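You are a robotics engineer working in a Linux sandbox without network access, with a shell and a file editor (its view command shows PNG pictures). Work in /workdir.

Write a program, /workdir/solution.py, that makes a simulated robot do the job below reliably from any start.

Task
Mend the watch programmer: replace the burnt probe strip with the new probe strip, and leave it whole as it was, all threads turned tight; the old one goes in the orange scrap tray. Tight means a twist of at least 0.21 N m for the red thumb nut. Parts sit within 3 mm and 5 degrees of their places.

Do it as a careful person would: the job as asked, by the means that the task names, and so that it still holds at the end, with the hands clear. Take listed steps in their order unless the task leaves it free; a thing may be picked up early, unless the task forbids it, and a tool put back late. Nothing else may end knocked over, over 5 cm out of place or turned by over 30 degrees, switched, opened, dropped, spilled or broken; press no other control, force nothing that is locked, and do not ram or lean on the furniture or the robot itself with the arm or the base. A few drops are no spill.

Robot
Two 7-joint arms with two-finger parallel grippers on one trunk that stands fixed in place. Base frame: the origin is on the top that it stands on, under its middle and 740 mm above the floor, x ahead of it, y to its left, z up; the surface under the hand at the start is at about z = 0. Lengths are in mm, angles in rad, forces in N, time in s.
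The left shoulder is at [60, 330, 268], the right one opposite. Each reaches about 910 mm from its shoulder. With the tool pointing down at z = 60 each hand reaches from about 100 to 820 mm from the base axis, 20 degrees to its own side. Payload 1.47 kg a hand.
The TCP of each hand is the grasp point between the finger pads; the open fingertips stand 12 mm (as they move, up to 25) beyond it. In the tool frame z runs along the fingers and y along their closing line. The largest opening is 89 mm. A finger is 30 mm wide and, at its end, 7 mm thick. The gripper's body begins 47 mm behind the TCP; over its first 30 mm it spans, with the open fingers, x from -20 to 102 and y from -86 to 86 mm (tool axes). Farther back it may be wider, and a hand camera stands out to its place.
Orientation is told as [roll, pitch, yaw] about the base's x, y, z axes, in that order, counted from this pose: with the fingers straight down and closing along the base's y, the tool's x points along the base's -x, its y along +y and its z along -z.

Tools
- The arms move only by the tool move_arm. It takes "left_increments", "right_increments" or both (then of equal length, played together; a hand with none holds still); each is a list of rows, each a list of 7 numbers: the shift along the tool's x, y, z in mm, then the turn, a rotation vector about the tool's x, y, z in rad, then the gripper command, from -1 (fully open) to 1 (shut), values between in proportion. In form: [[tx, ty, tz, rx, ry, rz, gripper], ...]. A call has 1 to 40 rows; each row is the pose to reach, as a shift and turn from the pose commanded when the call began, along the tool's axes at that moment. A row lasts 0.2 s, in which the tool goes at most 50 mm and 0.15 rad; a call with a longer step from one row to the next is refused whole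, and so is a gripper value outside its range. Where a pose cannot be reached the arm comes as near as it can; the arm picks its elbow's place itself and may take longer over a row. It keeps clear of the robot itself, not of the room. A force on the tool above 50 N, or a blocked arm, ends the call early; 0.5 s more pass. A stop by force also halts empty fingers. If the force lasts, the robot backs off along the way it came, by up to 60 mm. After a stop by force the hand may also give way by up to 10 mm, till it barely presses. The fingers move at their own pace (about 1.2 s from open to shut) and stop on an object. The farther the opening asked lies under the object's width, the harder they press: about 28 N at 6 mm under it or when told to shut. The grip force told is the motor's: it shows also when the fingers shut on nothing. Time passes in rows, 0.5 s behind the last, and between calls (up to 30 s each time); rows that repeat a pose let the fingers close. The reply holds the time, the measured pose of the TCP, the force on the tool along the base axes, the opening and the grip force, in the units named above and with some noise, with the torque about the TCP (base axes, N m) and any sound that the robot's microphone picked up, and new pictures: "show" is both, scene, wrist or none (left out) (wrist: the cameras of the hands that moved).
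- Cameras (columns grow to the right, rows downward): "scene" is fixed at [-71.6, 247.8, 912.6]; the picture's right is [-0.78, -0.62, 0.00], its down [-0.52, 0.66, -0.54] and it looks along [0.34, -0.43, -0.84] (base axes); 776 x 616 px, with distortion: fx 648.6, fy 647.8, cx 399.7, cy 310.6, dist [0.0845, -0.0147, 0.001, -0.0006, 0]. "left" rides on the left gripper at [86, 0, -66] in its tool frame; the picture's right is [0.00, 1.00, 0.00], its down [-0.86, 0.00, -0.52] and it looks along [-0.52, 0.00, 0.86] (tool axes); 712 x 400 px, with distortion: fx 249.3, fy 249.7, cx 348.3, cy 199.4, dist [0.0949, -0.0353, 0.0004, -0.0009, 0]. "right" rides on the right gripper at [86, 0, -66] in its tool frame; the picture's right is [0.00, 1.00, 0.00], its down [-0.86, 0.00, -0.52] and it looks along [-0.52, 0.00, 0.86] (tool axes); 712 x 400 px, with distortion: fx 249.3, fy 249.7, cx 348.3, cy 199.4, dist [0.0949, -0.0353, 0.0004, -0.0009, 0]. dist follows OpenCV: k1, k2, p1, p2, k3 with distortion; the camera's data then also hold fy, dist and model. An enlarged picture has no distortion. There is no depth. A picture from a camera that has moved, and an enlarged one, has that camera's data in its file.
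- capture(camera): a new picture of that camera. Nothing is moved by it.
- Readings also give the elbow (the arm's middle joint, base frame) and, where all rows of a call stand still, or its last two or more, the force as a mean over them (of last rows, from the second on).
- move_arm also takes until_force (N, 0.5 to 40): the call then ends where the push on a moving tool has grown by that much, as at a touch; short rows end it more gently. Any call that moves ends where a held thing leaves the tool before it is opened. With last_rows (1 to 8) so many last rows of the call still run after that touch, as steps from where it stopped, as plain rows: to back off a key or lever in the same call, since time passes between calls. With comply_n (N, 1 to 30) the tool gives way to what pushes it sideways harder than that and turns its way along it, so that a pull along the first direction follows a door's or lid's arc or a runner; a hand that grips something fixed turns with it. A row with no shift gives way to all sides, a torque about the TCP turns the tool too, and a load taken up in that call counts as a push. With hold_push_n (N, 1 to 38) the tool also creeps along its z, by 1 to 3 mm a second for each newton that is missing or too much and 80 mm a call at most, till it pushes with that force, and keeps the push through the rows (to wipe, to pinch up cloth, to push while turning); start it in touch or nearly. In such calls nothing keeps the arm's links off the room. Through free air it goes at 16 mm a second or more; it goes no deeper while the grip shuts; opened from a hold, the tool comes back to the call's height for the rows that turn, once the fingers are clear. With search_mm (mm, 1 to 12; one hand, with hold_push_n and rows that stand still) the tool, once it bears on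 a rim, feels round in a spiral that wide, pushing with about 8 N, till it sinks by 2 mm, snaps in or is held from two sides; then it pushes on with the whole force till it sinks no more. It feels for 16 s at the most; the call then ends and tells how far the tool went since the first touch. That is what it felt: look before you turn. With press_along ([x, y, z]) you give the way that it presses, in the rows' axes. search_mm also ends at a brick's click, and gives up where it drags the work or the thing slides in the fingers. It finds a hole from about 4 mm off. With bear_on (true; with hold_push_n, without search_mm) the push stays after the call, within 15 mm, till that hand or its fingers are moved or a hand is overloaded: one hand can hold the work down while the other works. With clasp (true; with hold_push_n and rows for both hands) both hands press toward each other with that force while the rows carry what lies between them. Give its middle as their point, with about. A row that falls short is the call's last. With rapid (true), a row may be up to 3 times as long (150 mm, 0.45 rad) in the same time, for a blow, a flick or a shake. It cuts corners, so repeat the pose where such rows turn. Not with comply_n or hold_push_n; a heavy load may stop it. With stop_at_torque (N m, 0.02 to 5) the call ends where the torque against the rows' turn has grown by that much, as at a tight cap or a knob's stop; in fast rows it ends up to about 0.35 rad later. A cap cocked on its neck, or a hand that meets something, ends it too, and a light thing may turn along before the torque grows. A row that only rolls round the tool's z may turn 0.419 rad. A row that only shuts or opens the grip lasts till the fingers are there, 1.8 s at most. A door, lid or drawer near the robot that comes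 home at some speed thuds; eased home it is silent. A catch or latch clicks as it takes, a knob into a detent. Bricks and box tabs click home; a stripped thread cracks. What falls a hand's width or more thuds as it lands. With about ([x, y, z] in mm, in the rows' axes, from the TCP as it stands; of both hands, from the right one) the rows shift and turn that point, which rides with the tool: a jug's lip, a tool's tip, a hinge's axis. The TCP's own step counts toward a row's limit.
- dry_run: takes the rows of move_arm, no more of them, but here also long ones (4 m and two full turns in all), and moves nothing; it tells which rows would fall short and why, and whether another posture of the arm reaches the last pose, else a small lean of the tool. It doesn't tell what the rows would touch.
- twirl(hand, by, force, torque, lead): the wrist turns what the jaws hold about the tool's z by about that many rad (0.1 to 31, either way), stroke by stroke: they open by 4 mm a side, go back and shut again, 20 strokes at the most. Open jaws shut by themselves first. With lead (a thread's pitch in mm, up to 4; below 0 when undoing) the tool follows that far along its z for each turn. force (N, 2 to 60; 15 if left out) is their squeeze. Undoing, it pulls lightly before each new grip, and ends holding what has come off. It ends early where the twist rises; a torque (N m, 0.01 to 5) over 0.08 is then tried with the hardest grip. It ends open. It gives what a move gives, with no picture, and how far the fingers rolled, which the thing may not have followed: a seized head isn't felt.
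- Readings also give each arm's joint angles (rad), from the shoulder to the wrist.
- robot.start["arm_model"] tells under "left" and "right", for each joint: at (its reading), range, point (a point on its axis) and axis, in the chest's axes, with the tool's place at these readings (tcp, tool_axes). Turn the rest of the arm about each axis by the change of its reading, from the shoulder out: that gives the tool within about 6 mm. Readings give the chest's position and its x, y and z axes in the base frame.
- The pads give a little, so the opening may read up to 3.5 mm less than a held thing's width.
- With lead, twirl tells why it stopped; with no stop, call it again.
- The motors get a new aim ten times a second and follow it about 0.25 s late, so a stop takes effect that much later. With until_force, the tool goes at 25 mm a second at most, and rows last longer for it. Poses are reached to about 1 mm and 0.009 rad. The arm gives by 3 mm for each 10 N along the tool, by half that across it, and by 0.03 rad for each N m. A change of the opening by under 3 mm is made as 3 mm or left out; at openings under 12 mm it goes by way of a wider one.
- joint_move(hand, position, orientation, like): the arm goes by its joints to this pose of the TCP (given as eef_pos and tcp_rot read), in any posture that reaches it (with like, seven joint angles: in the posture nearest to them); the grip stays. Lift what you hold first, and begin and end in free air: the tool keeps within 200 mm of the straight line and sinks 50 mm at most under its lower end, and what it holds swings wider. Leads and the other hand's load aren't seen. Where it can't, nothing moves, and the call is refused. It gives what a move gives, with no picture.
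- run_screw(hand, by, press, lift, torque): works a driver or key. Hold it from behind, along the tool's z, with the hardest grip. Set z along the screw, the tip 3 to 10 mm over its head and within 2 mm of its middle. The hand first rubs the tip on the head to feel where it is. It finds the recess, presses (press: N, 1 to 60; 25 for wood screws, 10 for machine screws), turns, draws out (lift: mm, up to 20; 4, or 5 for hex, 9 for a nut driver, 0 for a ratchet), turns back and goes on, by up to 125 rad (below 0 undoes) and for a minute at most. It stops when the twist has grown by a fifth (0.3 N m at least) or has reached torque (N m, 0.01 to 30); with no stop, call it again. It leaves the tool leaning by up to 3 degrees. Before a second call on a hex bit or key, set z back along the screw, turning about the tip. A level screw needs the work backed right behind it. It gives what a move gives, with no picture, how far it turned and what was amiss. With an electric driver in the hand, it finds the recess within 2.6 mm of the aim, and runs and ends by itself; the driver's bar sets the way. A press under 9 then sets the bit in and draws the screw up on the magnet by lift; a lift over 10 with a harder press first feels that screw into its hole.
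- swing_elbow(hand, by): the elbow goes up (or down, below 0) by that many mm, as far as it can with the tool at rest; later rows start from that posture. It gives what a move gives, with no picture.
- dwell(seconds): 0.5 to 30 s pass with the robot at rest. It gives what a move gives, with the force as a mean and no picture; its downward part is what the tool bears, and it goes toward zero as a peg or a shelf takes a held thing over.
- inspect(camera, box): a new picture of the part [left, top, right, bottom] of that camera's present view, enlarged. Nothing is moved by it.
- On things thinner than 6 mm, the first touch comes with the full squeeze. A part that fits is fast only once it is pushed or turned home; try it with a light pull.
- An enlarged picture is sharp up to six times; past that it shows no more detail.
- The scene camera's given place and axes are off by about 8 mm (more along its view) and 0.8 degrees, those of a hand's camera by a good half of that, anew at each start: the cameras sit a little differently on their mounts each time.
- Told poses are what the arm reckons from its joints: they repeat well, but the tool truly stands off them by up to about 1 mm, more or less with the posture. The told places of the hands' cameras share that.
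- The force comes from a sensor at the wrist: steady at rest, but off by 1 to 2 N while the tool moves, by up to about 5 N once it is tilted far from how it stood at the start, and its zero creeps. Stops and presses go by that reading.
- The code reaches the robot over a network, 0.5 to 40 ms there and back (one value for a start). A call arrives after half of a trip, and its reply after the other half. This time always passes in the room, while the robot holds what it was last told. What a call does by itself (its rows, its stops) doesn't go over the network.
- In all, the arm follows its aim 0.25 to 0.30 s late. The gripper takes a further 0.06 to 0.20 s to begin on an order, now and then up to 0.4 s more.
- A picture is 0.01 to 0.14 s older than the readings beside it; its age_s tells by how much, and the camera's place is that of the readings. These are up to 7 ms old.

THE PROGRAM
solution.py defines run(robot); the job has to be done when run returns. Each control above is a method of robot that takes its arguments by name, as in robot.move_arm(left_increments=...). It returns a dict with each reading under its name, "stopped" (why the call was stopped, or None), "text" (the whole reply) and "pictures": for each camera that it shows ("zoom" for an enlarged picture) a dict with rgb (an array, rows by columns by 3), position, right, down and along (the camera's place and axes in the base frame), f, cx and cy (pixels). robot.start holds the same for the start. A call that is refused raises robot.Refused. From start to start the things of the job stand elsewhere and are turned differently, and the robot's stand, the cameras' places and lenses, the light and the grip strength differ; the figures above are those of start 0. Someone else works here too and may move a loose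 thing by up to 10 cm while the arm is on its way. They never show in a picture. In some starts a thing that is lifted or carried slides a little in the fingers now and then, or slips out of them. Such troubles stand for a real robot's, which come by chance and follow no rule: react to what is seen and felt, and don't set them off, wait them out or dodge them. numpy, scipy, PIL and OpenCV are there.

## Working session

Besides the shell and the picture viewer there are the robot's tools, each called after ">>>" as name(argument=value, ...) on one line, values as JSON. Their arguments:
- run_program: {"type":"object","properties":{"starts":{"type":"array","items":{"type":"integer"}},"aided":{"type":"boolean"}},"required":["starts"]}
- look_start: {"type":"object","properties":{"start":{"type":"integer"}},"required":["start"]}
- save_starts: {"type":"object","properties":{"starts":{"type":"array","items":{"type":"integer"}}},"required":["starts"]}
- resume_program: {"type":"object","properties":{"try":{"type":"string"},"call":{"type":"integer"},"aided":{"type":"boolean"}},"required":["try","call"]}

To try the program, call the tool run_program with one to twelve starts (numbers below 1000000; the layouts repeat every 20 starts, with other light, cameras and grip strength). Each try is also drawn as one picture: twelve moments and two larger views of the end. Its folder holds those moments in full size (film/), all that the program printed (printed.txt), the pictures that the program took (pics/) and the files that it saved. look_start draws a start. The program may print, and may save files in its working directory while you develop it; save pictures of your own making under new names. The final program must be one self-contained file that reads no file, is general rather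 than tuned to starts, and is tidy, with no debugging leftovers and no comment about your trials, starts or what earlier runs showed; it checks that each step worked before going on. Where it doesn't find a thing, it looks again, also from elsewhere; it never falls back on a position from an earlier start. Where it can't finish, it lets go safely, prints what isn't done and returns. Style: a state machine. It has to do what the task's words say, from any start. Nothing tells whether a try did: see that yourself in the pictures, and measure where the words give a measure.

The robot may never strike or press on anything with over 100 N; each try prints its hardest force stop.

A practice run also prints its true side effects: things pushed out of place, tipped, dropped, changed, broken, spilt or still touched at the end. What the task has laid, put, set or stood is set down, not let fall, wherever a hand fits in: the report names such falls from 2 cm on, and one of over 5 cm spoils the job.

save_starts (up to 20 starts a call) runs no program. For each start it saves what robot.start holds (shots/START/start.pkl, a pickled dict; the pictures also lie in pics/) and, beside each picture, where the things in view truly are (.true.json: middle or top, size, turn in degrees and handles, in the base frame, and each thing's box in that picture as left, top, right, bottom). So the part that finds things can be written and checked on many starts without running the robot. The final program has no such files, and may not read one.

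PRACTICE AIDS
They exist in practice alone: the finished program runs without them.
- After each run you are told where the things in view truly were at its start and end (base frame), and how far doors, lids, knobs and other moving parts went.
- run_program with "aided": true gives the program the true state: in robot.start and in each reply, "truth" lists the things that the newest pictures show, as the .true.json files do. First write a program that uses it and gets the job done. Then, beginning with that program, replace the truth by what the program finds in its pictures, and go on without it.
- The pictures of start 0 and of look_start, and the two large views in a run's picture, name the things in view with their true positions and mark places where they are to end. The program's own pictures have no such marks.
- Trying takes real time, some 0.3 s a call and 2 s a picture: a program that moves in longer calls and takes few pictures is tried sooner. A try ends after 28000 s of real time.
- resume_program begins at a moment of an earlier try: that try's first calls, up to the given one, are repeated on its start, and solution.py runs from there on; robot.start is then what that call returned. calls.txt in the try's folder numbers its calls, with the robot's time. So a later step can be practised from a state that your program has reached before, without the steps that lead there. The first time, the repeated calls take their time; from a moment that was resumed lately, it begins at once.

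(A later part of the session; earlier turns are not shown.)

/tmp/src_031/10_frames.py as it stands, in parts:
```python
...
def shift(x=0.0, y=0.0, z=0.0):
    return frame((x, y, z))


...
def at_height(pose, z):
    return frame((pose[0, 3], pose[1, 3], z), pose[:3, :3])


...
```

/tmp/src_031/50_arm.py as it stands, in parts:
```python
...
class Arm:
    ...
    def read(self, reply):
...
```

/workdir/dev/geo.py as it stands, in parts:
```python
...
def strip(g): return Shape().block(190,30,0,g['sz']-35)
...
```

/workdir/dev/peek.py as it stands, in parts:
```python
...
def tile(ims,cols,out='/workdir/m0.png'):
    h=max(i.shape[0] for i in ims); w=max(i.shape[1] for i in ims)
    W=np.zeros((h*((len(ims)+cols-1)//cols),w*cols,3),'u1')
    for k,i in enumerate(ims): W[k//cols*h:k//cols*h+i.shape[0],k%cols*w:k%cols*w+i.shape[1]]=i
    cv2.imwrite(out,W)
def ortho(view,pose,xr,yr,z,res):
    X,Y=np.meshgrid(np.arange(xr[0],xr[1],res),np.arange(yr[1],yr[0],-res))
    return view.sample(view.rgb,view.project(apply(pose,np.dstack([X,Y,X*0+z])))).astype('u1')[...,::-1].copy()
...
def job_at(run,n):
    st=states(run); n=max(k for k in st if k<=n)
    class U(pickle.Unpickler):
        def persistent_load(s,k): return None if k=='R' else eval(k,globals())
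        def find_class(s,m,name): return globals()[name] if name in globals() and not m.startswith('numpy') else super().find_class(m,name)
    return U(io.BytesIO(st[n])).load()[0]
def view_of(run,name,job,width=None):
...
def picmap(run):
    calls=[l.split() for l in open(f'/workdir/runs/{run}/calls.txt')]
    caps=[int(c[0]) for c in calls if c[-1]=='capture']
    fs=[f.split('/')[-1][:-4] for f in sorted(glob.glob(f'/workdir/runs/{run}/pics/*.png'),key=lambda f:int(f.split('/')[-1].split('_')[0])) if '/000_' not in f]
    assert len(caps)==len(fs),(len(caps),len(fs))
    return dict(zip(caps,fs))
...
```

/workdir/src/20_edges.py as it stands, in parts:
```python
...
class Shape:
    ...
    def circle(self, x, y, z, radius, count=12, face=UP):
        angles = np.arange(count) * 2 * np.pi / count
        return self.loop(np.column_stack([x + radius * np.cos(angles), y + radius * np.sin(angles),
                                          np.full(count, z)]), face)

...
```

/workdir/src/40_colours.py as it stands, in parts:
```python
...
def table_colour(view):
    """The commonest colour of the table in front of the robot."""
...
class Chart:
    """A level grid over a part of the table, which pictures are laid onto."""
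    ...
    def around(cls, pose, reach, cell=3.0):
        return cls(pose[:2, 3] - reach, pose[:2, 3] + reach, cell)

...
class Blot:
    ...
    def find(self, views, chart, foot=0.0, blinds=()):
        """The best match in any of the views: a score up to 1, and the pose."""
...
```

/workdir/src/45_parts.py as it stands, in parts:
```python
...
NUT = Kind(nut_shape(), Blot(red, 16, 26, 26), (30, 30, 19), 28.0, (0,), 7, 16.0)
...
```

>>> run_program(starts=[8,9,10,12,13,15,16,17,19,1,2,14], aided=true)

```text
start 8: the program ran to its end; ended at 889 s after 520 calls; force stops 0; side effects: none; picture: runs/033_start8/film.png
truly, at the start (base frame, mm): new probe strip middle [286.0, 312.0, 10.0], turned -95.0 degrees; nest plate middle [280.0, -5.0, 53.0], turned -90.0 degrees; clamp bar middle [280.0, -5.0, 75.0], turned -90.0 degrees; blue watch module middle [280.0, 70.0, 60.0], turned -90.0 degrees; blue watch module middle [280.0, 20.0, 60.0], turned -90.0 degrees; blue watch module middle [280.0, -30.0, 60.0], turned -90.0 degrees; blue watch module middle [280.0, -80.0, 60.0], turned -90.0 degrees; red thumb nut middle [280.0, 110.0, 93.0], turned -90.0 degrees; red thumb nut middle [280.0, -120.0, 93.0], turned -90.0 degrees; orange scrap tray top [330.0, -325.0, 4.0], turned -90.0 degrees; leaflet middle [508.0, 64.0, 133.0], turned -101.0 degrees; orange scrap tray middle [330.0, -325.0, 17.0], turned -90.0 degrees
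truly, at the end (base frame, mm): nest plate middle [280.0, -5.0, 53.0], turned -90.0 degrees; clamp bar middle [280.0, -4.0, 75.0], turned -90.0 degrees; blue watch module middle [281.0, 70.0, 60.0], turned -90.0 degrees; blue watch module middle [280.0, 19.0, 60.0], turned -90.0 degrees; blue watch module middle [280.0, -31.0, 60.0], turned -90.0 degrees; blue watch module middle [281.0, -80.0, 60.0], turned -90.0 degrees; red thumb nut middle [280.0, 110.0, 93.0], turned 114.0 degrees; red thumb nut middle [280.0, -120.0, 93.0], turned 80.0 degrees; burnt probe strip middle [331.0, -325.0, 14.0], turned -90.0 degrees; orange scrap tray top [330.0, -325.0, 4.0], turned -90.0 degrees
SUMMARY calls 520 clock 889 left []

start 9: the program ran to its end; ended at 891 s after 512 calls; force stops 0; side effects: none; picture: runs/033_start9/film.png
truly, at the start (base frame, mm): new probe strip middle [320.0, 225.0, 10.0], turned 55.0 degrees; nest plate middle [280.0, -105.0, 53.0], turned -90.0 degrees; clamp bar middle [280.0, -105.0, 75.0], turned -90.0 degrees; blue watch module middle [280.0, -30.0, 60.0], turned -90.0 degrees; blue watch module middle [280.0, -80.0, 60.0], turned -90.0 degrees; blue watch module middle [280.0, -130.0, 60.0], turned -90.0 degrees; blue watch module middle [280.0, -180.0, 60.0], turned -90.0 degrees; red thumb nut middle [280.0, 10.0, 93.0], turned -90.0 degrees; red thumb nut middle [280.0, -220.0, 93.0], turned -90.0 degrees; orange scrap tray top [330.0, -425.0, 4.0], turned -90.0 degrees; leaflet middle [560.0, -92.0, 133.0], turned -89.0 degrees; orange scrap tray middle [330.0, -425.0, 17.0], turned -90.0 degrees
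truly, at the end (base frame, mm): new probe strip middle [280.0, -105.0, 45.0], turned 90.0 degrees; nest plate middle [281.0, -105.0, 53.0], turned -90.0 degrees; clamp bar middle [281.0, -105.0, 75.0], turned -90.0 degrees; blue watch module middle [280.0, -29.0, 60.0], turned -90.0 degrees; blue watch module middle [280.0, -79.0, 60.0], turned -90.0 degrees; blue watch module middle [280.0, -130.0, 60.0], turned -90.0 degrees; blue watch module middle [280.0, -180.0, 60.0], turned -90.0 degrees; red thumb nut middle [280.0, 10.0, 93.0], turned 35.0 degrees; red thumb nut middle [280.0, -220.0, 93.0], turned 103.0 degrees; burnt probe strip middle [330.0, -425.0, 14.0], turned 90.0 degrees; orange scrap tray top [330.0, -425.0, 4.0], turned -90.0 degrees
SUMMARY calls 512 clock 891 left []

start 10: the program ran to its end; ended at 858 s after 503 calls; force stops 0; side effects: none; picture: runs/033_start10/film.png
truly, at the start (base frame, mm): new probe strip middle [229.0, 327.0, 10.0], turned 146.0 degrees; nest plate middle [230.0, -55.0, 53.0], turned -90.0 degrees; clamp bar middle [230.0, -55.0, 75.0], turned -90.0 degrees; blue watch module middle [230.0, 20.0, 60.0], turned -90.0 degrees; blue watch module middle [230.0, -30.0, 60.0], turned -90.0 degrees; blue watch module middle [230.0, -80.0, 60.0], turned -90.0 degrees; blue watch module middle [230.0, -130.0, 60.0], turned -90.0 degrees; red thumb nut middle [230.0, 60.0, 93.0], turned -90.0 degrees; red thumb nut middle [230.0, -170.0, 93.0], turned -90.0 degrees; orange scrap tray top [280.0, -375.0, 4.0], turned -90.0 degrees; orange scrap tray middle [280.0, -375.0, 17.0], turned -90.0 degrees; leaflet middle [497.0, -102.0, 133.0], turned -94.0 degrees
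truly, at the end (base frame, mm): nest plate middle [230.0, -55.0, 53.0], turned -90.0 degrees; clamp bar middle [230.0, -54.0, 75.0], turned -90.0 degrees; blue watch module middle [230.0, 20.0, 61.0], turned -90.0 degrees; blue watch module middle [231.0, -30.0, 60.0], turned -90.0 degrees; blue watch module middle [230.0, -80.0, 60.0], turned -90.0 degrees; blue watch module middle [231.0, -131.0, 60.0], turned -90.0 degrees; red thumb nut middle [230.0, 60.0, 94.0], turned -74.0 degrees; red thumb nut middle [230.0, -170.0, 93.0], turned 98.0 degrees; burnt probe strip middle [283.0, -376.0, 14.0], turned 90.0 degrees; orange scrap tray top [280.0, -375.0, 4.0], turned -90.0 degrees
SUMMARY calls 503 clock 858 left []

start 12: the program ran to its end; ended at 872 s after 510 calls; force stops 0; side effects: none; picture: runs/033_start12/film.png
truly, at the start (base frame, mm): new probe strip middle [345.0, 96.0, 10.0], turned 152.0 degrees; nest plate middle [330.0, -155.0, 53.0], turned -90.0 degrees; clamp bar middle [330.0, -155.0, 75.0], turned -90.0 degrees; blue watch module middle [330.0, -80.0, 60.0], turned -90.0 degrees; blue watch module middle [330.0, -130.0, 60.0], turned -90.0 degrees; blue watch module middle [330.0, -180.0, 60.0], turned -90.0 degrees; blue watch module middle [330.0, -230.0, 60.0], turned -90.0 degrees; red thumb nut middle [330.0, -40.0, 93.0], turned -90.0 degrees; red thumb nut middle [330.0, -270.0, 93.0], turned -90.0 degrees; orange scrap tray top [380.0, -475.0, 4.0], turned -90.0 degrees; leaflet middle [587.0, -157.0, 133.0], turned -90.0 degrees; orange scrap tray middle [380.0, -475.0, 17.0], turned -90.0 degrees
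truly, at the end (base frame, mm): new probe strip middle [330.0, -155.0, 45.0], turned -90.0 degrees; nest plate middle [330.0, -156.0, 53.0], turned -90.0 degrees; clamp bar middle [331.0, -155.0, 75.0], turned -90.0 degrees; blue watch module middle [330.0, -80.0, 60.0], turned -90.0 degrees; blue watch module middle [330.0, -131.0, 60.0], turned -90.0 degrees; blue watch module middle [330.0, -180.0, 60.0], turned -90.0 degrees; blue watch module middle [330.0, -231.0, 60.0], turned -90.0 degrees; red thumb nut middle [330.0, -40.0, 93.0], turned 124.0 degrees; red thumb nut middle [330.0, -270.0, 93.0], turned -18.0 degrees; burnt probe strip middle [382.0, -475.0, 14.0], turned 89.0 degrees; orange scrap tray top [380.0, -475.0, 4.0], turned -90.0 degrees
SUMMARY calls 510 clock 872 left []

start 13: the program ran to its end; ended at 402 s after 213 calls; force stops 0; side effects: none; picture: runs/033_start13/film.png
truly, at the start (base frame, mm): new probe strip middle [222.0, 23.0, 10.0], turned 123.0 degrees; nest plate middle [230.0, -205.0, 53.0], turned -90.0 degrees; clamp bar middle [230.0, -205.0, 75.0], turned -90.0 degrees; blue watch module middle [230.0, -130.0, 60.0], turned -90.0 degrees; blue watch module middle [230.0, -180.0, 60.0], turned -90.0 degrees; blue watch module middle [230.0, -230.0, 60.0], turned -90.0 degrees; blue watch module middle [230.0, -280.0, 60.0], turned -90.0 degrees; red thumb nut middle [230.0, -90.0, 93.0], turned -90.0 degrees; red thumb nut middle [230.0, -320.0, 93.0], turned -90.0 degrees; orange scrap tray top [280.0, -525.0, 4.0], turned -90.0 degrees; orange scrap tray middle [280.0, -525.0, 17.0], turned -90.0 degrees; leaflet middle [497.0, -229.0, 133.0], turned -94.0 degrees
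truly, at the end (base frame, mm): new probe strip middle [222.0, 23.0, 10.0], turned 123.0 degrees; nest plate middle [303.0, 264.0, 6.0], turned 0.0 degrees; clamp bar middle [256.0, 182.0, 9.0], turned -180.0 degrees; blue watch module middle [228.0, 264.0, 14.0], turned 0.0 degrees; blue watch module middle [278.0, 264.0, 14.0], turned 1.0 degrees; blue watch module middle [328.0, 264.0, 14.0], turned 0.0 degrees; blue watch module middle [378.0, 265.0, 14.0], turned 0.0 degrees; red thumb nut middle [336.0, 7.0, 10.0], turned -96.0 degrees; red thumb nut middle [288.0, 87.0, 10.0], turned 1.0 degrees; burnt probe strip middle [283.0, -529.0, 14.0], turned 90.0 degrees; orange scrap tray top [280.0, -525.0, 4.0], turned -90.0 degrees; orange scrap tray middle [280.0, -525.0, 17.0], turned -90.0 degrees; leaflet middle [497.0, -229.0, 133.0], turned -94.0 degrees
Setback in VERIFY: the burnt probe strip isn't seen in the scrap tray
SUMMARY fell burnt probe strip from [ 284. -526.    4.] to TRAY {'centre': [283.0, -529.0, 14.0], 'yaw': 90.0,
SUMMARY calls 213 clock 402 left ['burnt probe strip in the scrap tray']

start 15: the program ran to its end; ended at 879 s after 543 calls; force stops 0; side effects: none; picture: runs/033_start15/film.png
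truly, at the start (base frame, mm): new probe strip middle [212.0, 197.0, 10.0], turned -109.0 degrees; nest plate middle [280.0, -105.0, 53.0], turned -90.0 degrees; clamp bar middle [280.0, -105.0, 75.0], turned -90.0 degrees; blue watch module middle [280.0, -30.0, 60.0], turned -90.0 degrees; blue watch module middle [280.0, -80.0, 60.0], turned -90.0 degrees; blue watch module middle [280.0, -130.0, 60.0], turned -90.0 degrees; blue watch module middle [280.0, -180.0, 60.0], turned -90.0 degrees; red thumb nut middle [280.0, 10.0, 93.0], turned -90.0 degrees; red thumb nut middle [280.0, -220.0, 93.0], turned -90.0 degrees; orange scrap tray top [330.0, -425.0, 4.0], turned -90.0 degrees; orange scrap tray middle [330.0, -425.0, 17.0], turned -90.0 degrees; leaflet middle [483.0, -51.0, 133.0], turned -81.0 degrees
truly, at the end (base frame, mm): nest plate middle [280.0, -105.0, 53.0], turned -90.0 degrees; clamp bar middle [281.0, -105.0, 75.0], turned -90.0 degrees; blue watch module middle [280.0, -30.0, 60.0], turned -90.0 degrees; blue watch module middle [280.0, -80.0, 60.0], turned -90.0 degrees; blue watch module middle [281.0, -130.0, 60.0], turned -90.0 degrees; blue watch module middle [281.0, -180.0, 60.0], turned -90.0 degrees; red thumb nut middle [280.0, 10.0, 93.0], turned 30.0 degrees; red thumb nut middle [280.0, -220.0, 93.0], turned -11.0 degrees; burnt probe strip middle [330.0, -425.0, 14.0], turned 90.0 degrees; orange scrap tray top [330.0, -425.0, 4.0], turned -90.0 degrees
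SUMMARY calls 543 clock 878 left []

start 16: the program ran to its end; ended at 488 s after 274 calls; force stops 0; side effects: none; picture: runs/033_start16/film.png
truly, at the start (base frame, mm): new probe strip middle [323.0, 112.0, 10.0], turned 110.0 degrees; nest plate middle [280.0, -155.0, 53.0], turned -90.0 degrees; clamp bar middle [280.0, -155.0, 75.0], turned -90.0 degrees; blue watch module middle [280.0, -80.0, 60.0], turned -90.0 degrees; blue watch module middle [280.0, -130.0, 60.0], turned -90.0 degrees; blue watch module middle [280.0, -180.0, 60.0], turned -90.0 degrees; blue watch module middle [280.0, -230.0, 60.0], turned -90.0 degrees; red thumb nut middle [280.0, -40.0, 93.0], turned -90.0 degrees; red thumb nut middle [280.0, -270.0, 93.0], turned -90.0 degrees; orange scrap tray top [330.0, -475.0, 4.0], turned -90.0 degrees; leaflet middle [533.0, -96.0, 133.0], turned -86.0 degrees; orange scrap tray middle [330.0, -475.0, 17.0], turned -90.0 degrees
truly, at the end (base frame, mm): new probe strip middle [280.0, -155.0, 45.0], turned 90.0 degrees; nest plate middle [320.0, 294.0, 6.0], turned -3.0 degrees; clamp bar middle [194.0, -553.0, 9.0], turned 90.0 degrees; blue watch module middle [245.0, 299.0, 14.0], turned -3.0 degrees; blue watch module middle [295.0, 296.0, 14.0], turned -3.0 degrees; blue watch module middle [345.0, 293.0, 14.0], turned -3.0 degrees; blue watch module middle [395.0, 291.0, 14.0], turned -3.0 degrees; red thumb nut middle [144.0, -103.0, 10.0], turned -100.0 degrees; red thumb nut middle [206.0, 58.0, 10.0], turned -16.0 degrees; burnt probe strip middle [331.0, -475.0, 14.0], turned 90.0 degrees; orange scrap tray top [330.0, -475.0, 4.0], turned -90.0 degrees
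Setback in CARRY: it slipped out of the left hand
SUMMARY fell nest plate from [315. 243.  46.] to SEAT {'centre': [320.0, 294.0, 6.0], 'yaw': -3.0, 'tilt': 0, 
SUMMARY calls 274 clock 488 left ['nest plate on the programmer']

start 17: the program ran to its end; ended at 352 s after 179 calls; force stops 0; side effects: none; picture: runs/033_start17/film.png
truly, at the start (base frame, mm): new probe strip middle [189.0, 244.0, 10.0], turned -101.0 degrees; nest plate middle [330.0, 45.0, 53.0], turned -90.0 degrees; clamp bar middle [330.0, 45.0, 75.0], turned -90.0 degrees; blue watch module middle [330.0, 120.0, 60.0], turned -90.0 degrees; blue watch module middle [330.0, 70.0, 60.0], turned -90.0 degrees; blue watch module middle [330.0, 20.0, 60.0], turned -90.0 degrees; blue watch module middle [330.0, -30.0, 60.0], turned -90.0 degrees; red thumb nut middle [330.0, 160.0, 93.0], turned -90.0 degrees; red thumb nut middle [330.0, -70.0, 93.0], turned -90.0 degrees; orange scrap tray top [380.0, -275.0, 4.0], turned -90.0 degrees; leaflet middle [583.0, 64.0, 133.0], turned -99.0 degrees; orange scrap tray middle [380.0, -275.0, 17.0], turned -90.0 degrees
truly, at the end (base frame, mm): new probe strip middle [189.0, 244.0, 10.0], turned -101.0 degrees; nest plate middle [330.0, 45.0, 53.0], turned -90.0 degrees; clamp bar middle [352.0, 328.0, 9.0], turned -45.0 degrees; blue watch module middle [330.0, 120.0, 61.0], turned -90.0 degrees; blue watch module middle [330.0, 70.0, 61.0], turned -90.0 degrees; blue watch module middle [329.0, 20.0, 61.0], turned -90.0 degrees; blue watch module middle [329.0, -30.0, 61.0], turned -90.0 degrees; red thumb nut middle [191.0, 40.0, 10.0], turned 166.0 degrees; red thumb nut middle [193.0, -56.0, 10.0], turned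 -169.0 degrees; orange scrap tray top [380.0, -275.0, 4.0], turned -90.0 degrees; leaflet middle [583.0, 64.0, 133.0], turned -99.0 degrees; orange scrap tray middle [380.0, -275.0, 17.0], turned -90.0 degrees
Setback in LIFT: it slipped out of the left hand
SUMMARY fell nest plate from [330.  46.  77.] to TABLE {'centre': [330.0, 45.0, 53.0], 'yaw': -90.0, 'tilt': 0
SUMMARY calls 179 clock 352 left ['nest plate on the table']

start 19: the program ran to its end; ended at 907 s after 519 calls; force stops 0; side effects: none; picture: runs/033_start19/film.png
truly, at the start (base frame, mm): new probe strip middle [218.0, 273.0, 10.0], turned -58.0 degrees; nest plate middle [343.0, -18.0, 53.0], turned -45.0 degrees; clamp bar middle [343.0, -18.0, 75.0], turned -45.0 degrees; blue watch module middle [290.0, 35.0, 60.0], turned -45.0 degrees; blue watch module middle [325.0, 0.0, 60.0], turned -45.0 degrees; blue watch module middle [361.0, -35.0, 60.0], turned -45.0 degrees; blue watch module middle [396.0, -71.0, 60.0], turned -45.0 degrees; red thumb nut middle [262.0, 64.0, 93.0], turned -45.0 degrees; red thumb nut middle [424.0, -99.0, 93.0], turned -45.0 degrees; orange scrap tray top [605.0, -209.0, 4.0], turned -45.0 degrees; leaflet middle [542.0, 101.0, 133.0], turned -44.0 degrees; orange scrap tray middle [605.0, -209.0, 17.0], turned -45.0 degrees
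truly, at the end (base frame, mm): new probe strip middle [343.0, -17.0, 45.0], turned -45.0 degrees; nest plate middle [343.0, -17.0, 53.0], turned -45.0 degrees; clamp bar middle [343.0, -17.0, 75.0], turned -45.0 degrees; blue watch module middle [290.0, 36.0, 60.0], turned -45.0 degrees; blue watch module middle [326.0, 1.0, 60.0], turned -45.0 degrees; blue watch module middle [361.0, -35.0, 60.0], turned -45.0 degrees; blue watch module middle [396.0, -70.0, 60.0], turned -45.0 degrees; red thumb nut middle [262.0, 64.0, 93.0], turned 62.0 degrees; red thumb nut middle [424.0, -99.0, 93.0], turned 178.0 degrees; burnt probe strip middle [605.0, -210.0, 14.0], turned 135.0 degrees; orange scrap tray top [605.0, -209.0, 4.0], turned -45.0 degrees
SUMMARY calls 519 clock 907 left []

start 1: the program ran to its end; ended at 366 s after 183 calls; force stops 0; side effects: none; picture: runs/033_start1/film.png
truly, at the start (base frame, mm): new probe strip middle [269.0, 228.0, 10.0], turned -36.0 degrees; nest plate middle [280.0, -55.0, 53.0], turned -90.0 degrees; clamp bar middle [280.0, -55.0, 75.0], turned -90.0 degrees; blue watch module middle [280.0, 20.0, 60.0], turned -90.0 degrees; blue watch module middle [280.0, -30.0, 60.0], turned -90.0 degrees; blue watch module middle [280.0, -80.0, 60.0], turned -90.0 degrees; blue watch module middle [280.0, -130.0, 60.0], turned -90.0 degrees; red thumb nut middle [280.0, 60.0, 93.0], turned -90.0 degrees; red thumb nut middle [280.0, -170.0, 93.0], turned -90.0 degrees; orange scrap tray top [330.0, -375.0, 4.0], turned -90.0 degrees; leaflet middle [545.0, 24.0, 133.0], turned -88.0 degrees; orange scrap tray middle [330.0, -375.0, 17.0], turned -90.0 degrees
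truly, at the end (base frame, mm): new probe strip middle [269.0, 228.0, 10.0], turned -36.0 degrees; nest plate middle [253.0, -391.0, 36.0], turned 180.0 degrees; clamp bar middle [369.0, 344.0, 9.0], turned 1.0 degrees; blue watch module middle [333.0, -328.0, 20.0], turned 43.0 degrees; blue watch module middle [302.0, -349.0, 23.0], turned -160.0 degrees; blue watch module middle [241.0, -348.0, 18.0], turned 180.0 degrees; blue watch module middle [197.0, -317.0, 6.0], turned 169.0 degrees; red thumb nut middle [144.0, -102.0, 10.0], turned -104.0 degrees; red thumb nut middle [144.0, 105.0, 10.0], turned 11.0 degrees; burnt probe strip middle [280.0, -55.0, 45.0], turned -90.0 degrees; orange scrap tray top [331.0, -375.0, 4.0], turned -90.0 degrees; orange scrap tray middle [331.0, -375.0, 17.0], turned -90.0 degrees
Setback in CARRY: it slipped out of the right hand
SUMMARY fell nest plate from [ 274. -380.  192.] to TABLE {'centre': [253.0, -391.0, 36.0], 'yaw': 180.0, 'til
SUMMARY calls 183 clock 366 left ['nest plate on the table']

start 2: the program ran to its end; ended at 873 s after 530 calls; force stops 0; side effects: none; picture: runs/033_start2/film.png
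truly, at the start (base frame, mm): new probe strip middle [201.0, 242.0, 10.0], turned 169.0 degrees; nest plate middle [380.0, 95.0, 53.0], turned -90.0 degrees; clamp bar middle [380.0, 95.0, 75.0], turned -90.0 degrees; blue watch module middle [380.0, 170.0, 60.0], turned -90.0 degrees; blue watch module middle [380.0, 120.0, 60.0], turned -90.0 degrees; blue watch module middle [380.0, 70.0, 60.0], turned -90.0 degrees; blue watch module middle [380.0, 20.0, 60.0], turned -90.0 degrees; red thumb nut middle [380.0, 210.0, 93.0], turned -90.0 degrees; red thumb nut middle [380.0, -20.0, 93.0], turned -90.0 degrees; orange scrap tray top [430.0, -225.0, 4.0], turned -90.0 degrees; leaflet middle [609.0, 223.0, 133.0], turned -90.0 degrees; orange scrap tray middle [430.0, -225.0, 17.0], turned -90.0 degrees
truly, at the end (base frame, mm): nest plate middle [381.0, 95.0, 53.0], turned -90.0 degrees; clamp bar middle [381.0, 96.0, 75.0], turned -90.0 degrees; blue watch module middle [380.0, 170.0, 60.0], turned -90.0 degrees; blue watch module middle [381.0, 120.0, 60.0], turned -90.0 degrees; blue watch module middle [381.0, 70.0, 60.0], turned -90.0 degrees; blue watch module middle [381.0, 20.0, 60.0], turned -90.0 degrees; red thumb nut middle [380.0, 210.0, 93.0], turned -18.0 degrees; red thumb nut middle [380.0, -20.0, 93.0], turned 96.0 degrees; burnt probe strip middle [425.0, -221.0, 14.0], turned -90.0 degrees; orange scrap tray top [430.0, -225.0, 4.0], turned -90.0 degrees
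SUMMARY calls 530 clock 873 left []

start 14: the program ran to its end; ended at 188 s after 86 calls; force stops 0; side effects: none; picture: runs/033_start14/film.png
truly, at the start (base frame, mm): new probe strip middle [114.0, 71.0, 10.0], turned 106.0 degrees; nest plate middle [230.0, -205.0, 53.0], turned -90.0 degrees; clamp bar middle [230.0, -205.0, 75.0], turned -90.0 degrees; blue watch module middle [230.0, -130.0, 60.0], turned -90.0 degrees; blue watch module middle [230.0, -180.0, 60.0], turned -90.0 degrees; blue watch module middle [230.0, -230.0, 60.0], turned -90.0 degrees; blue watch module middle [230.0, -280.0, 60.0], turned -90.0 degrees; red thumb nut middle [230.0, -90.0, 93.0], turned -90.0 degrees; red thumb nut middle [230.0, -320.0, 93.0], turned -90.0 degrees; orange scrap tray top [280.0, -525.0, 4.0], turned -90.0 degrees; orange scrap tray middle [280.0, -525.0, 17.0], turned -90.0 degrees; leaflet middle [464.0, -145.0, 133.0], turned -85.0 degrees
truly, at the end (base frame, mm): 
Setback in CARRY: it slipped out of the right hand
SUMMARY fell left thumb nut from [268.  13.  44.] to TABLE {'centre': [230.0, -90.0, 115.0], 'yaw': 15.0, 'til
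SUMMARY calls 86 clock 188 left ['left thumb nut on the table']
```

```bash
cd /workdir; python3 dev/st.py 033; grep -h walls runs/033_start*/log.txt | awk 'NR%2==0' | tr '\n' ' '; for s in 1 16 17 14; do echo "=== $s"; n=$(grep -n "left the tool" runs/033_start$s/log.txt | head -1 | cut -d: -f1); sed -n "1,$((n))p" runs/033_start$s/log.txt | grep -E "^\[|!!|hold d" | tail -7 | cut -c1-130; done; echo; tail -12 runs/033_start13/log.txt | cut -c1-130; grep -h "share" runs/033_start*/log.txt | awk '{r=$2/$4; if (r<0.85) print}' | sort | uniq -c | head -20; grep -h "hold d" runs/033_start*/log.txt | python3 -c "
import sys,re,numpy as np
for l in sys.stdin:
    m=re.findall(r'\[(.*?)\]',l); d=np.array(m[0].split(),float); r=np.array(m[1].split(),float)
    if np.abs(d).max()>1.8 or np.abs(r).max()>22: print(l.strip())"
```

```text
1 
2 s3 s-1 e(-0.4,-0.2) p41 c(-1.1,0.3,-1) e(0.2,0.8) b15 c(-0.2,0.4,-1) NECK0.7 c(0.1,0.1,0) e(0.4,1.4) n7 n13 0.35 0.35
8 s3 s2 e(2.1,2.3) p41 c(0.1,-0.2,0) e(-0.1,-0.3) b15 c(-0.9,-0.5,1) NECK-1.4 c(-0.1,0.3,3) e(3.4,0.6) n13 n7 0.37 0.38
9 s3 s-1 e(0.1,-0.3) p40 c(0.1,-0.3,2) e(-0.2,0.2) b16 c(1.1,-0.0,-2) e(0.1,0.3) n7 n12 0.35 0.35
10 s2 s0 e(0.2,1.4) p41 c(-1.2,0.0,1) e(0.6,0.1) b15 c(-1.1,0.1,2) NECK-0.6 c(-0.2,0.1,-0) e(-0.0,1.6) n7 n13 0.38 0.42
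12 s3 s0 e(0.8,0.7) p41 c(0.5,0.4,1) e(0.4,0.4) b15 c(1.5,0.4,-2) e(0.9,0.2) n7 n7 0.36 0.50
13 
14 
15 s3 s3 s2 s4 s4 s4 s-0 e(-0.5,-0.2) p41 c(-0.7,-0.3,0) e(-0.2,-0.3) b16 c(0.9,0.3,2) e(-0.2,0.2) n13 n7 0.35 0.36
16 s4 s4 s0 e(0.1,0.7)
17 
19 s3 s1 e(-0.6,-0.4) p41 c(0.9,-0.2,2) NECK-0.0 c(-1.1,0.2,0) e(-0.0,0.1) b14 c(1.2,0.1,1) NECK0.3 c(0.0,-0.0,0) NECK3.3 c(-0.4,-0.2,-0) e(1.4,0.0) n7 n7 0.36 0.48
   walls 672.0 -676.0    walls 624.0 -676.0    walls 724.0 -776.0    walls 628.0 -840.0    walls 624.0 -824.0    walls 680.0 -728.0    walls 672.0 -776.0    walls 732.0 -576.0    walls 796.0 -760.0    walls 764.0 -528.0    walls 680.0 -632.0    walls 676.0 -728.0 === 1
[155 321s] VERIFY  
[156 321s] SIGHT nest plate right tool [0. 0.] roll 0.7 -> TABLE [ 176. -520.] 135 roll 0.2
[161 330s] GRASP  
[170 338s] LIFT  
   hold d [-0. -0.  0.] [0 0 0] | true-est [0.6 0.3 0. ] span 12 est tilt 8
[172 341s] CARRY  
   !! 173 stopped in row 20 (right hand): the held thing left the tool; the commanded pose is now the measured one
=== 16
[244 447s] VERIFY  
[247 448s] SIGHT nest plate left tool [ 0. -0.] roll 0.1 -> SEAT [ 280. -155.] -90 roll -0.4
[252 456s] GRASP  
[261 464s] LIFT  
   hold d [ 0. -0. -0.] [ 0 -1  0] | true-est [ 1.1 -0.3 -0.1] span 12 est tilt 4
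[263 465s] CARRY  
   !! 264 stopped in row 5 (left hand): the held thing left the tool; the commanded pose is now the measured one
=== 17
[152 312s] LOWER  
[156 319s] RELEASE  
[158 322s] VERIFY  
[159 322s] SIGHT nest plate left tool [ 0. -0.] roll -0.8 -> TABLE [384. 440.] -45 roll -1.1
[161 326s] GRASP  
[168 332s] LIFT  
   !! 169 stopped in row 7 (left hand): the held thing left the tool; the commanded pose is now the measured one
=== 14
[39 72s] SIGHT left thumb nut right tool [-0. -0.] roll -1.8 -> TABLE [272.  24.] 2 roll -0.3
[41 76s] GRASP  
[49 84s] UNSCREW  
[73 162s] LIFT  
   hold d [-0.1 -0.  -0.3] [0 0 0] | true-est [-0.3 -0.3 -0.3] span 20 est tilt 2
[75 163s] CARRY  
   !! 76 stopped in row 16 (right hand): the held thing left the tool; the commanded pose is now the measured one

   hold d [ 1.6 -0.1 -0.1] [0 1 3] | true-est [ 3.   0.4 -1.7] span 20 est tilt 8
[196 374s] LOWER  
   down [-0.2  0.9 -1.7] [-0.3  0.6  0.1] [ 0.11 -0.03  0.01]
[200 382s] RELEASE  
[202 385s] VERIFY  
   tray 0.54 1.0 [ 280.97 -525.55] 1.577919894749322
   fit 0.55 [-3.2  0.3  0. ] [ 0  0 -1] at [ 284.  -529.1    4. ]
Setback in VERIFY: the burnt probe strip isn't seen in the scrap tray
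[203 385s] RECOVER  
[205 387s] FIND  
SUMMARY fell burnt probe strip from [ 284. -526.    4.] to TRAY {'centre': [283.0, -529.0, 14.0], 'yaw': 90.0, 'tilt': 0, 'foot_to
SUMMARY calls 213 clock 402 left ['burnt probe strip in the scrap tray']
      1    share 0.72 of 0.86
      2    share 0.75 of 0.92
      1    share 0.75 of 0.93
      1    share 0.75 of 0.94
      2    share 0.77 of 0.93
      1    share 0.79 of 0.93
      1    share 0.79 of 0.98
      1    share 0.83 of 0.98
hold d [-3.6  0.   0.1] [ 0 49  3] | true-est [-3.1  0.1  0.5] span 20 est tilt 54
hold d [ 1.9 -0.  -0.1] [  0 -22   1] | true-est [-0.5 -0.1 -0.2] span 29 est tilt 19
hold d [ 0.  -0.1 -4.5] [ 0 -4  0] | true-est [ 2.1  0.4 -0.9] span 21 est tilt 2
hold d [-0.   0.3 -3. ] [ 0 44  3] | true-est [ 1.7 -0.1 -0.8] span 29 est tilt 47
```

```bash
cd /workdir && cat > /tmp/a.py <<'EOF'
exec(open('/workdir/dev/peek.py').read())
ims=[]
for s in (14,1):
    run=f'033_start{s}'; m=picmap(run)
    for t in pickle.load(open(f'/workdir/runs/{run}/truth.pkl','rb')):
        if 'centre' in t and any(k in t['name'] for k in ('nut','module','plate')): print(s,t['name'],t['centre'],t['yaw'],t['tilt'],t['foot_top_z'])
    ks=sorted(m)[-4:]; print(ks)
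    ims+=[cv2.imread(f'/workdir/runs/{run}/pics/{m[c]}.png') for c in ks[1:3]]
tile(ims,2)
EOF
python3 /tmp/a.py
```

```text
14 nest plate [230.0, -205.0, 53.0] -90.0 0 [47.0, 58.0]
14 blue watch module [230.0, -130.0, 60.0] -90.0 0 [55.0, 66.0]
14 blue watch module [230.0, -180.0, 60.0] -90.0 0 [55.0, 66.0]
14 blue watch module [230.0, -230.0, 60.0] -90.0 0 [55.0, 66.0]
14 blue watch module [230.0, -280.0, 60.0] -90.0 0 [55.0, 66.0]
14 red thumb nut [230.0, -90.0, 115.0] 15.0 0 [105.0, 125.0]
14 red thumb nut [230.0, -320.0, 93.0] -90.0 0 [84.0, 103.0]
[80, 82, 84, 86]
1 nest plate [253.0, -391.0, 36.0] 180.0 14 [0.0, 71.0]
1 blue watch module [333.0, -328.0, 20.0] 43.0 90 [4.0, 37.0]
1 blue watch module [302.0, -349.0, 23.0] -160.0 90 [4.0, 43.0]
1 blue watch module [241.0, -348.0, 18.0] 180.0 50 [-1.0, 36.0]
1 blue watch module [197.0, -317.0, 6.0] 169.0 180 [0.0, 11.0]
1 red thumb nut [144.0, -102.0, 10.0] -104.0 0 [0.0, 19.0]
1 red thumb nut [144.0, 105.0, 10.0] 11.0 0 [0.0, 19.0]
[177, 179, 181, 183]
```

View /workdir/m0.png

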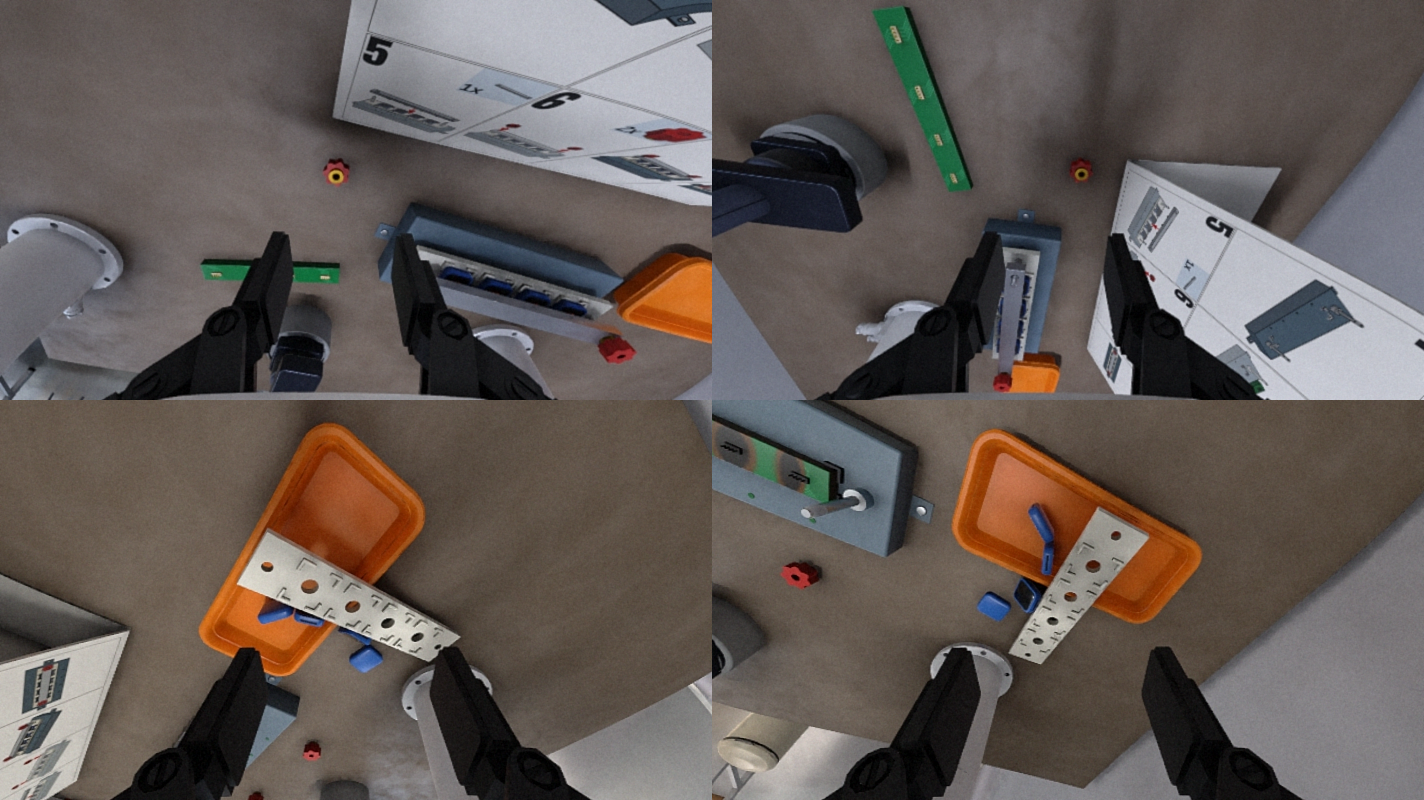

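```bash
cd /workdir && for s in 2 8 9 10 12 15 16 19; do awk '/SIGHT new probe strip/{f=1} /Done: new/{f=0} f' runs/033_start$s/log.txt | grep -E "SIGHT new|probe \(|down|hold d" | sed 's/.*SIGHT new probe strip//; s/hold d.*true-est/te/; s/span.*//' | awk '/te /{if(++n==2)print; next}{print}' | cut -c1-75; done | head -60; cat > /tmp/a.py <<'EOF'
exec(open('/workdir/dev/peek.py').read())
run='033_start14'; m=picmap(run); job=job_at(run,79); ims=[]
vs=[view_of(run,m[c],job,52) for c in sorted(m)[-4:]]
for v in vs:
    if v.camera.table is None: v.camera.table=table_colour(v)
s,p=NUT.blot.find(vs,Chart.around(shift(270,10),100,1.5)); print(s,p[:3,3])
for z in (19,12):
  for v in vs:
    im=ortho(v,at_height(p,0),(-30,30),(-30,30),z,0.2)
    for r in (45,75): cv2.circle(im,(150,150),r,(0,255,255),1)
    ims.append(im)
tile(ims,4)
EOF
python3 /tmp/a.py
```

```text
 left tool [-60.   0.] roll 0.3 -> SEAT [380.  95.] 91 roll -0.8
 left tool [-45.   0.] roll 0.3 -> SEAT [380.  95.] 91 roll -0.8
   te [ 1.7 -0.1 -0.8] 
   probe (0, 0) [ 0.5 -0.2  3. ] [-0.4  0.9  0.1] [-0.05  0.01 -0.03]
   probe (1, 0) [-0.3  0.3 -0.6] [-0.1  0.2 -1.4] [-0.05  0.03  0.02]
   down [-0.2  0.3 -0.6] [-0.1  0.  -0.6] [-0.11  0.    0.  ]
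 left tool [ 0. -0.] roll -1.6 -> SEAT [280.  -5.] 90 roll -0.6
   te [ 1.9 -0.5 -0.9] 
   probe (0, 0) [ 0.3 -0.8  2.8] [-0.3  0.   0.6] [-0.09 -0.02 -0.01]
   probe (1, 0) [-0.5  0.2  1.9] [-0.3 -0.5 -0.7] [ 0.06 -0.02  0.  ]
   down [-0.4  0.6  1.4] [-0.4  1.2  0.1] [-0.02 -0.06  0.  ]
 left tool [-15.   0.] roll -1.8 -> SEAT [ 280. -105.] 90 roll -0.5
   te [ 1.1  0.  -0.5] 
   probe (0, 0) [0.  0.  3.4] [-0.3  0.8 -0.2] [-0.03  0.01  0.03]
   probe (1, 0) [-0.3 -0.3 -0.7] [-0.1  0.2  0.1] [-0.09  0.04  0.05]
   down [-0.3 -0.3 -0.6] [0.2 0.5 0.2] [-0.12  0.04  0.05]
 left tool [-45.   0.] roll -0.4 -> SEAT [230. -55.] 90 roll -0.4
   te [ 1.  -0.2  0.3] 
   probe (0, 0) [-0.   0.5  2.3] [-0.4  0.6  0.1] [-0.09 -0.04  0.  ]
   probe (1, 0) [-0.4 -0.4  0.1] [-0.3 -0.3  0.4] [ 0.14 -0.01  0.01]
   down [-0.3 -0.6 -0. ] [-0.3  0.4  0.1] [-0.11 -0.03 -0.01]
 right tool [ 0. -0.] roll -1.4 -> SEAT [ 330. -155.] -90 roll 1.0
   te [ 1.3 -0.5  0.2] 
   probe (0, 0) [-0.1 -0.8  3.1] [ 0.4 -0.9  0. ] [ 0.    0.06 -0.01]
   probe (1, 0) [ 0.7 -0.3  0.5] [0.5 0.4 1.5] [0.17 0.11 0.  ]
   down [ 0.4 -0.4  0.4] [ 0.6  0.1 -0.7] [-0.02  0.08  0.01]
 right tool [0. 0.] roll -0.0 -> SEAT [ 280. -105.] 90 roll 0.8
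   te [ 1.7  0.4 -0.1] 
   probe (0, 0) [ 0.3 -0.5  2.6] [ 0.  -0.8 -0.2] [0.04 0.02 0.01]
   probe (1, 0) [ 0.6 -0.2  3.3] [-0.2  0.2 -1.4] [-0.01 -0.03 -0.01]
   probe (-1, 0) [-0.1  0.7  2.5] [-0.3 -0.3 -0.7] [ 0.01 -0.03 -0.01]
   probe (0, 1) [0.2 0.5 3.8] [ 0.1  0.1 -1.3] [-0.01  0.01 -0.01]
   probe (0, -1) [1.5 0.9 4.5] [-0.4 -0.4  0.6] [ 0.2  -0.05  0.01]
   probe (2, 0) [ 0.4 -0.7  3.8] [-0.5  0.  -1.8] [ 0.   -0.07 -0.01]
   probe (-2, 0) [-0.1  0.2 -0.4] [0.2 0.3 0.4] [-0.12  0.02 -0.03]
   down [-0.2  0.1 -0.4] [-0.1 -0.1 -1. ] [0.04 0.01 0.  ]
 right tool [0. 0.] roll 0.9 -> SEAT [ 280. -155.] 90 roll 0.9
   te [ 0.9 -0.7  0.3] 
   probe (0, 0) [ 0.3 -0.1  3.7] [ 0.5 -0.3 -0.9] [0.04 0.09 0.  ]
   probe (1, 0) [ 0.5 -0.2  4.1] [ 0.  -1.5  0.4] [0.08 0.13 0.06]
   probe (-1, 0) [0.2 0.6 0.1] [-0.6 -0.1  2.6] [-0.2   0.15 -0.07]
   down [0.3 0.7 0.1] [-0.2 -0.9  2.9] [ 0.09  0.17 -0.03]
 left tool [-60.   0.] roll -0.5 -> SEAT [343. -18.] 135 roll 0.1
   te [-0.5 -0.1 -0.2] 
   probe (0, 0) [-0.3 -0.1  2.6] [-0.4  0.   0.8] [-0.02 -0.09 -0.01]
   probe (1, 0) [ 0.2 -0.3  0.7] [ 0.  -0.8  0.2] [-0.05 -0.14  0.03]
   down [ 0.3 -0.   0.5] [ 0.2 -0.9  0.3] [-0.03 -0.14 -0.02]
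0.5458887815475464 [282.5  33.    0. ]
```

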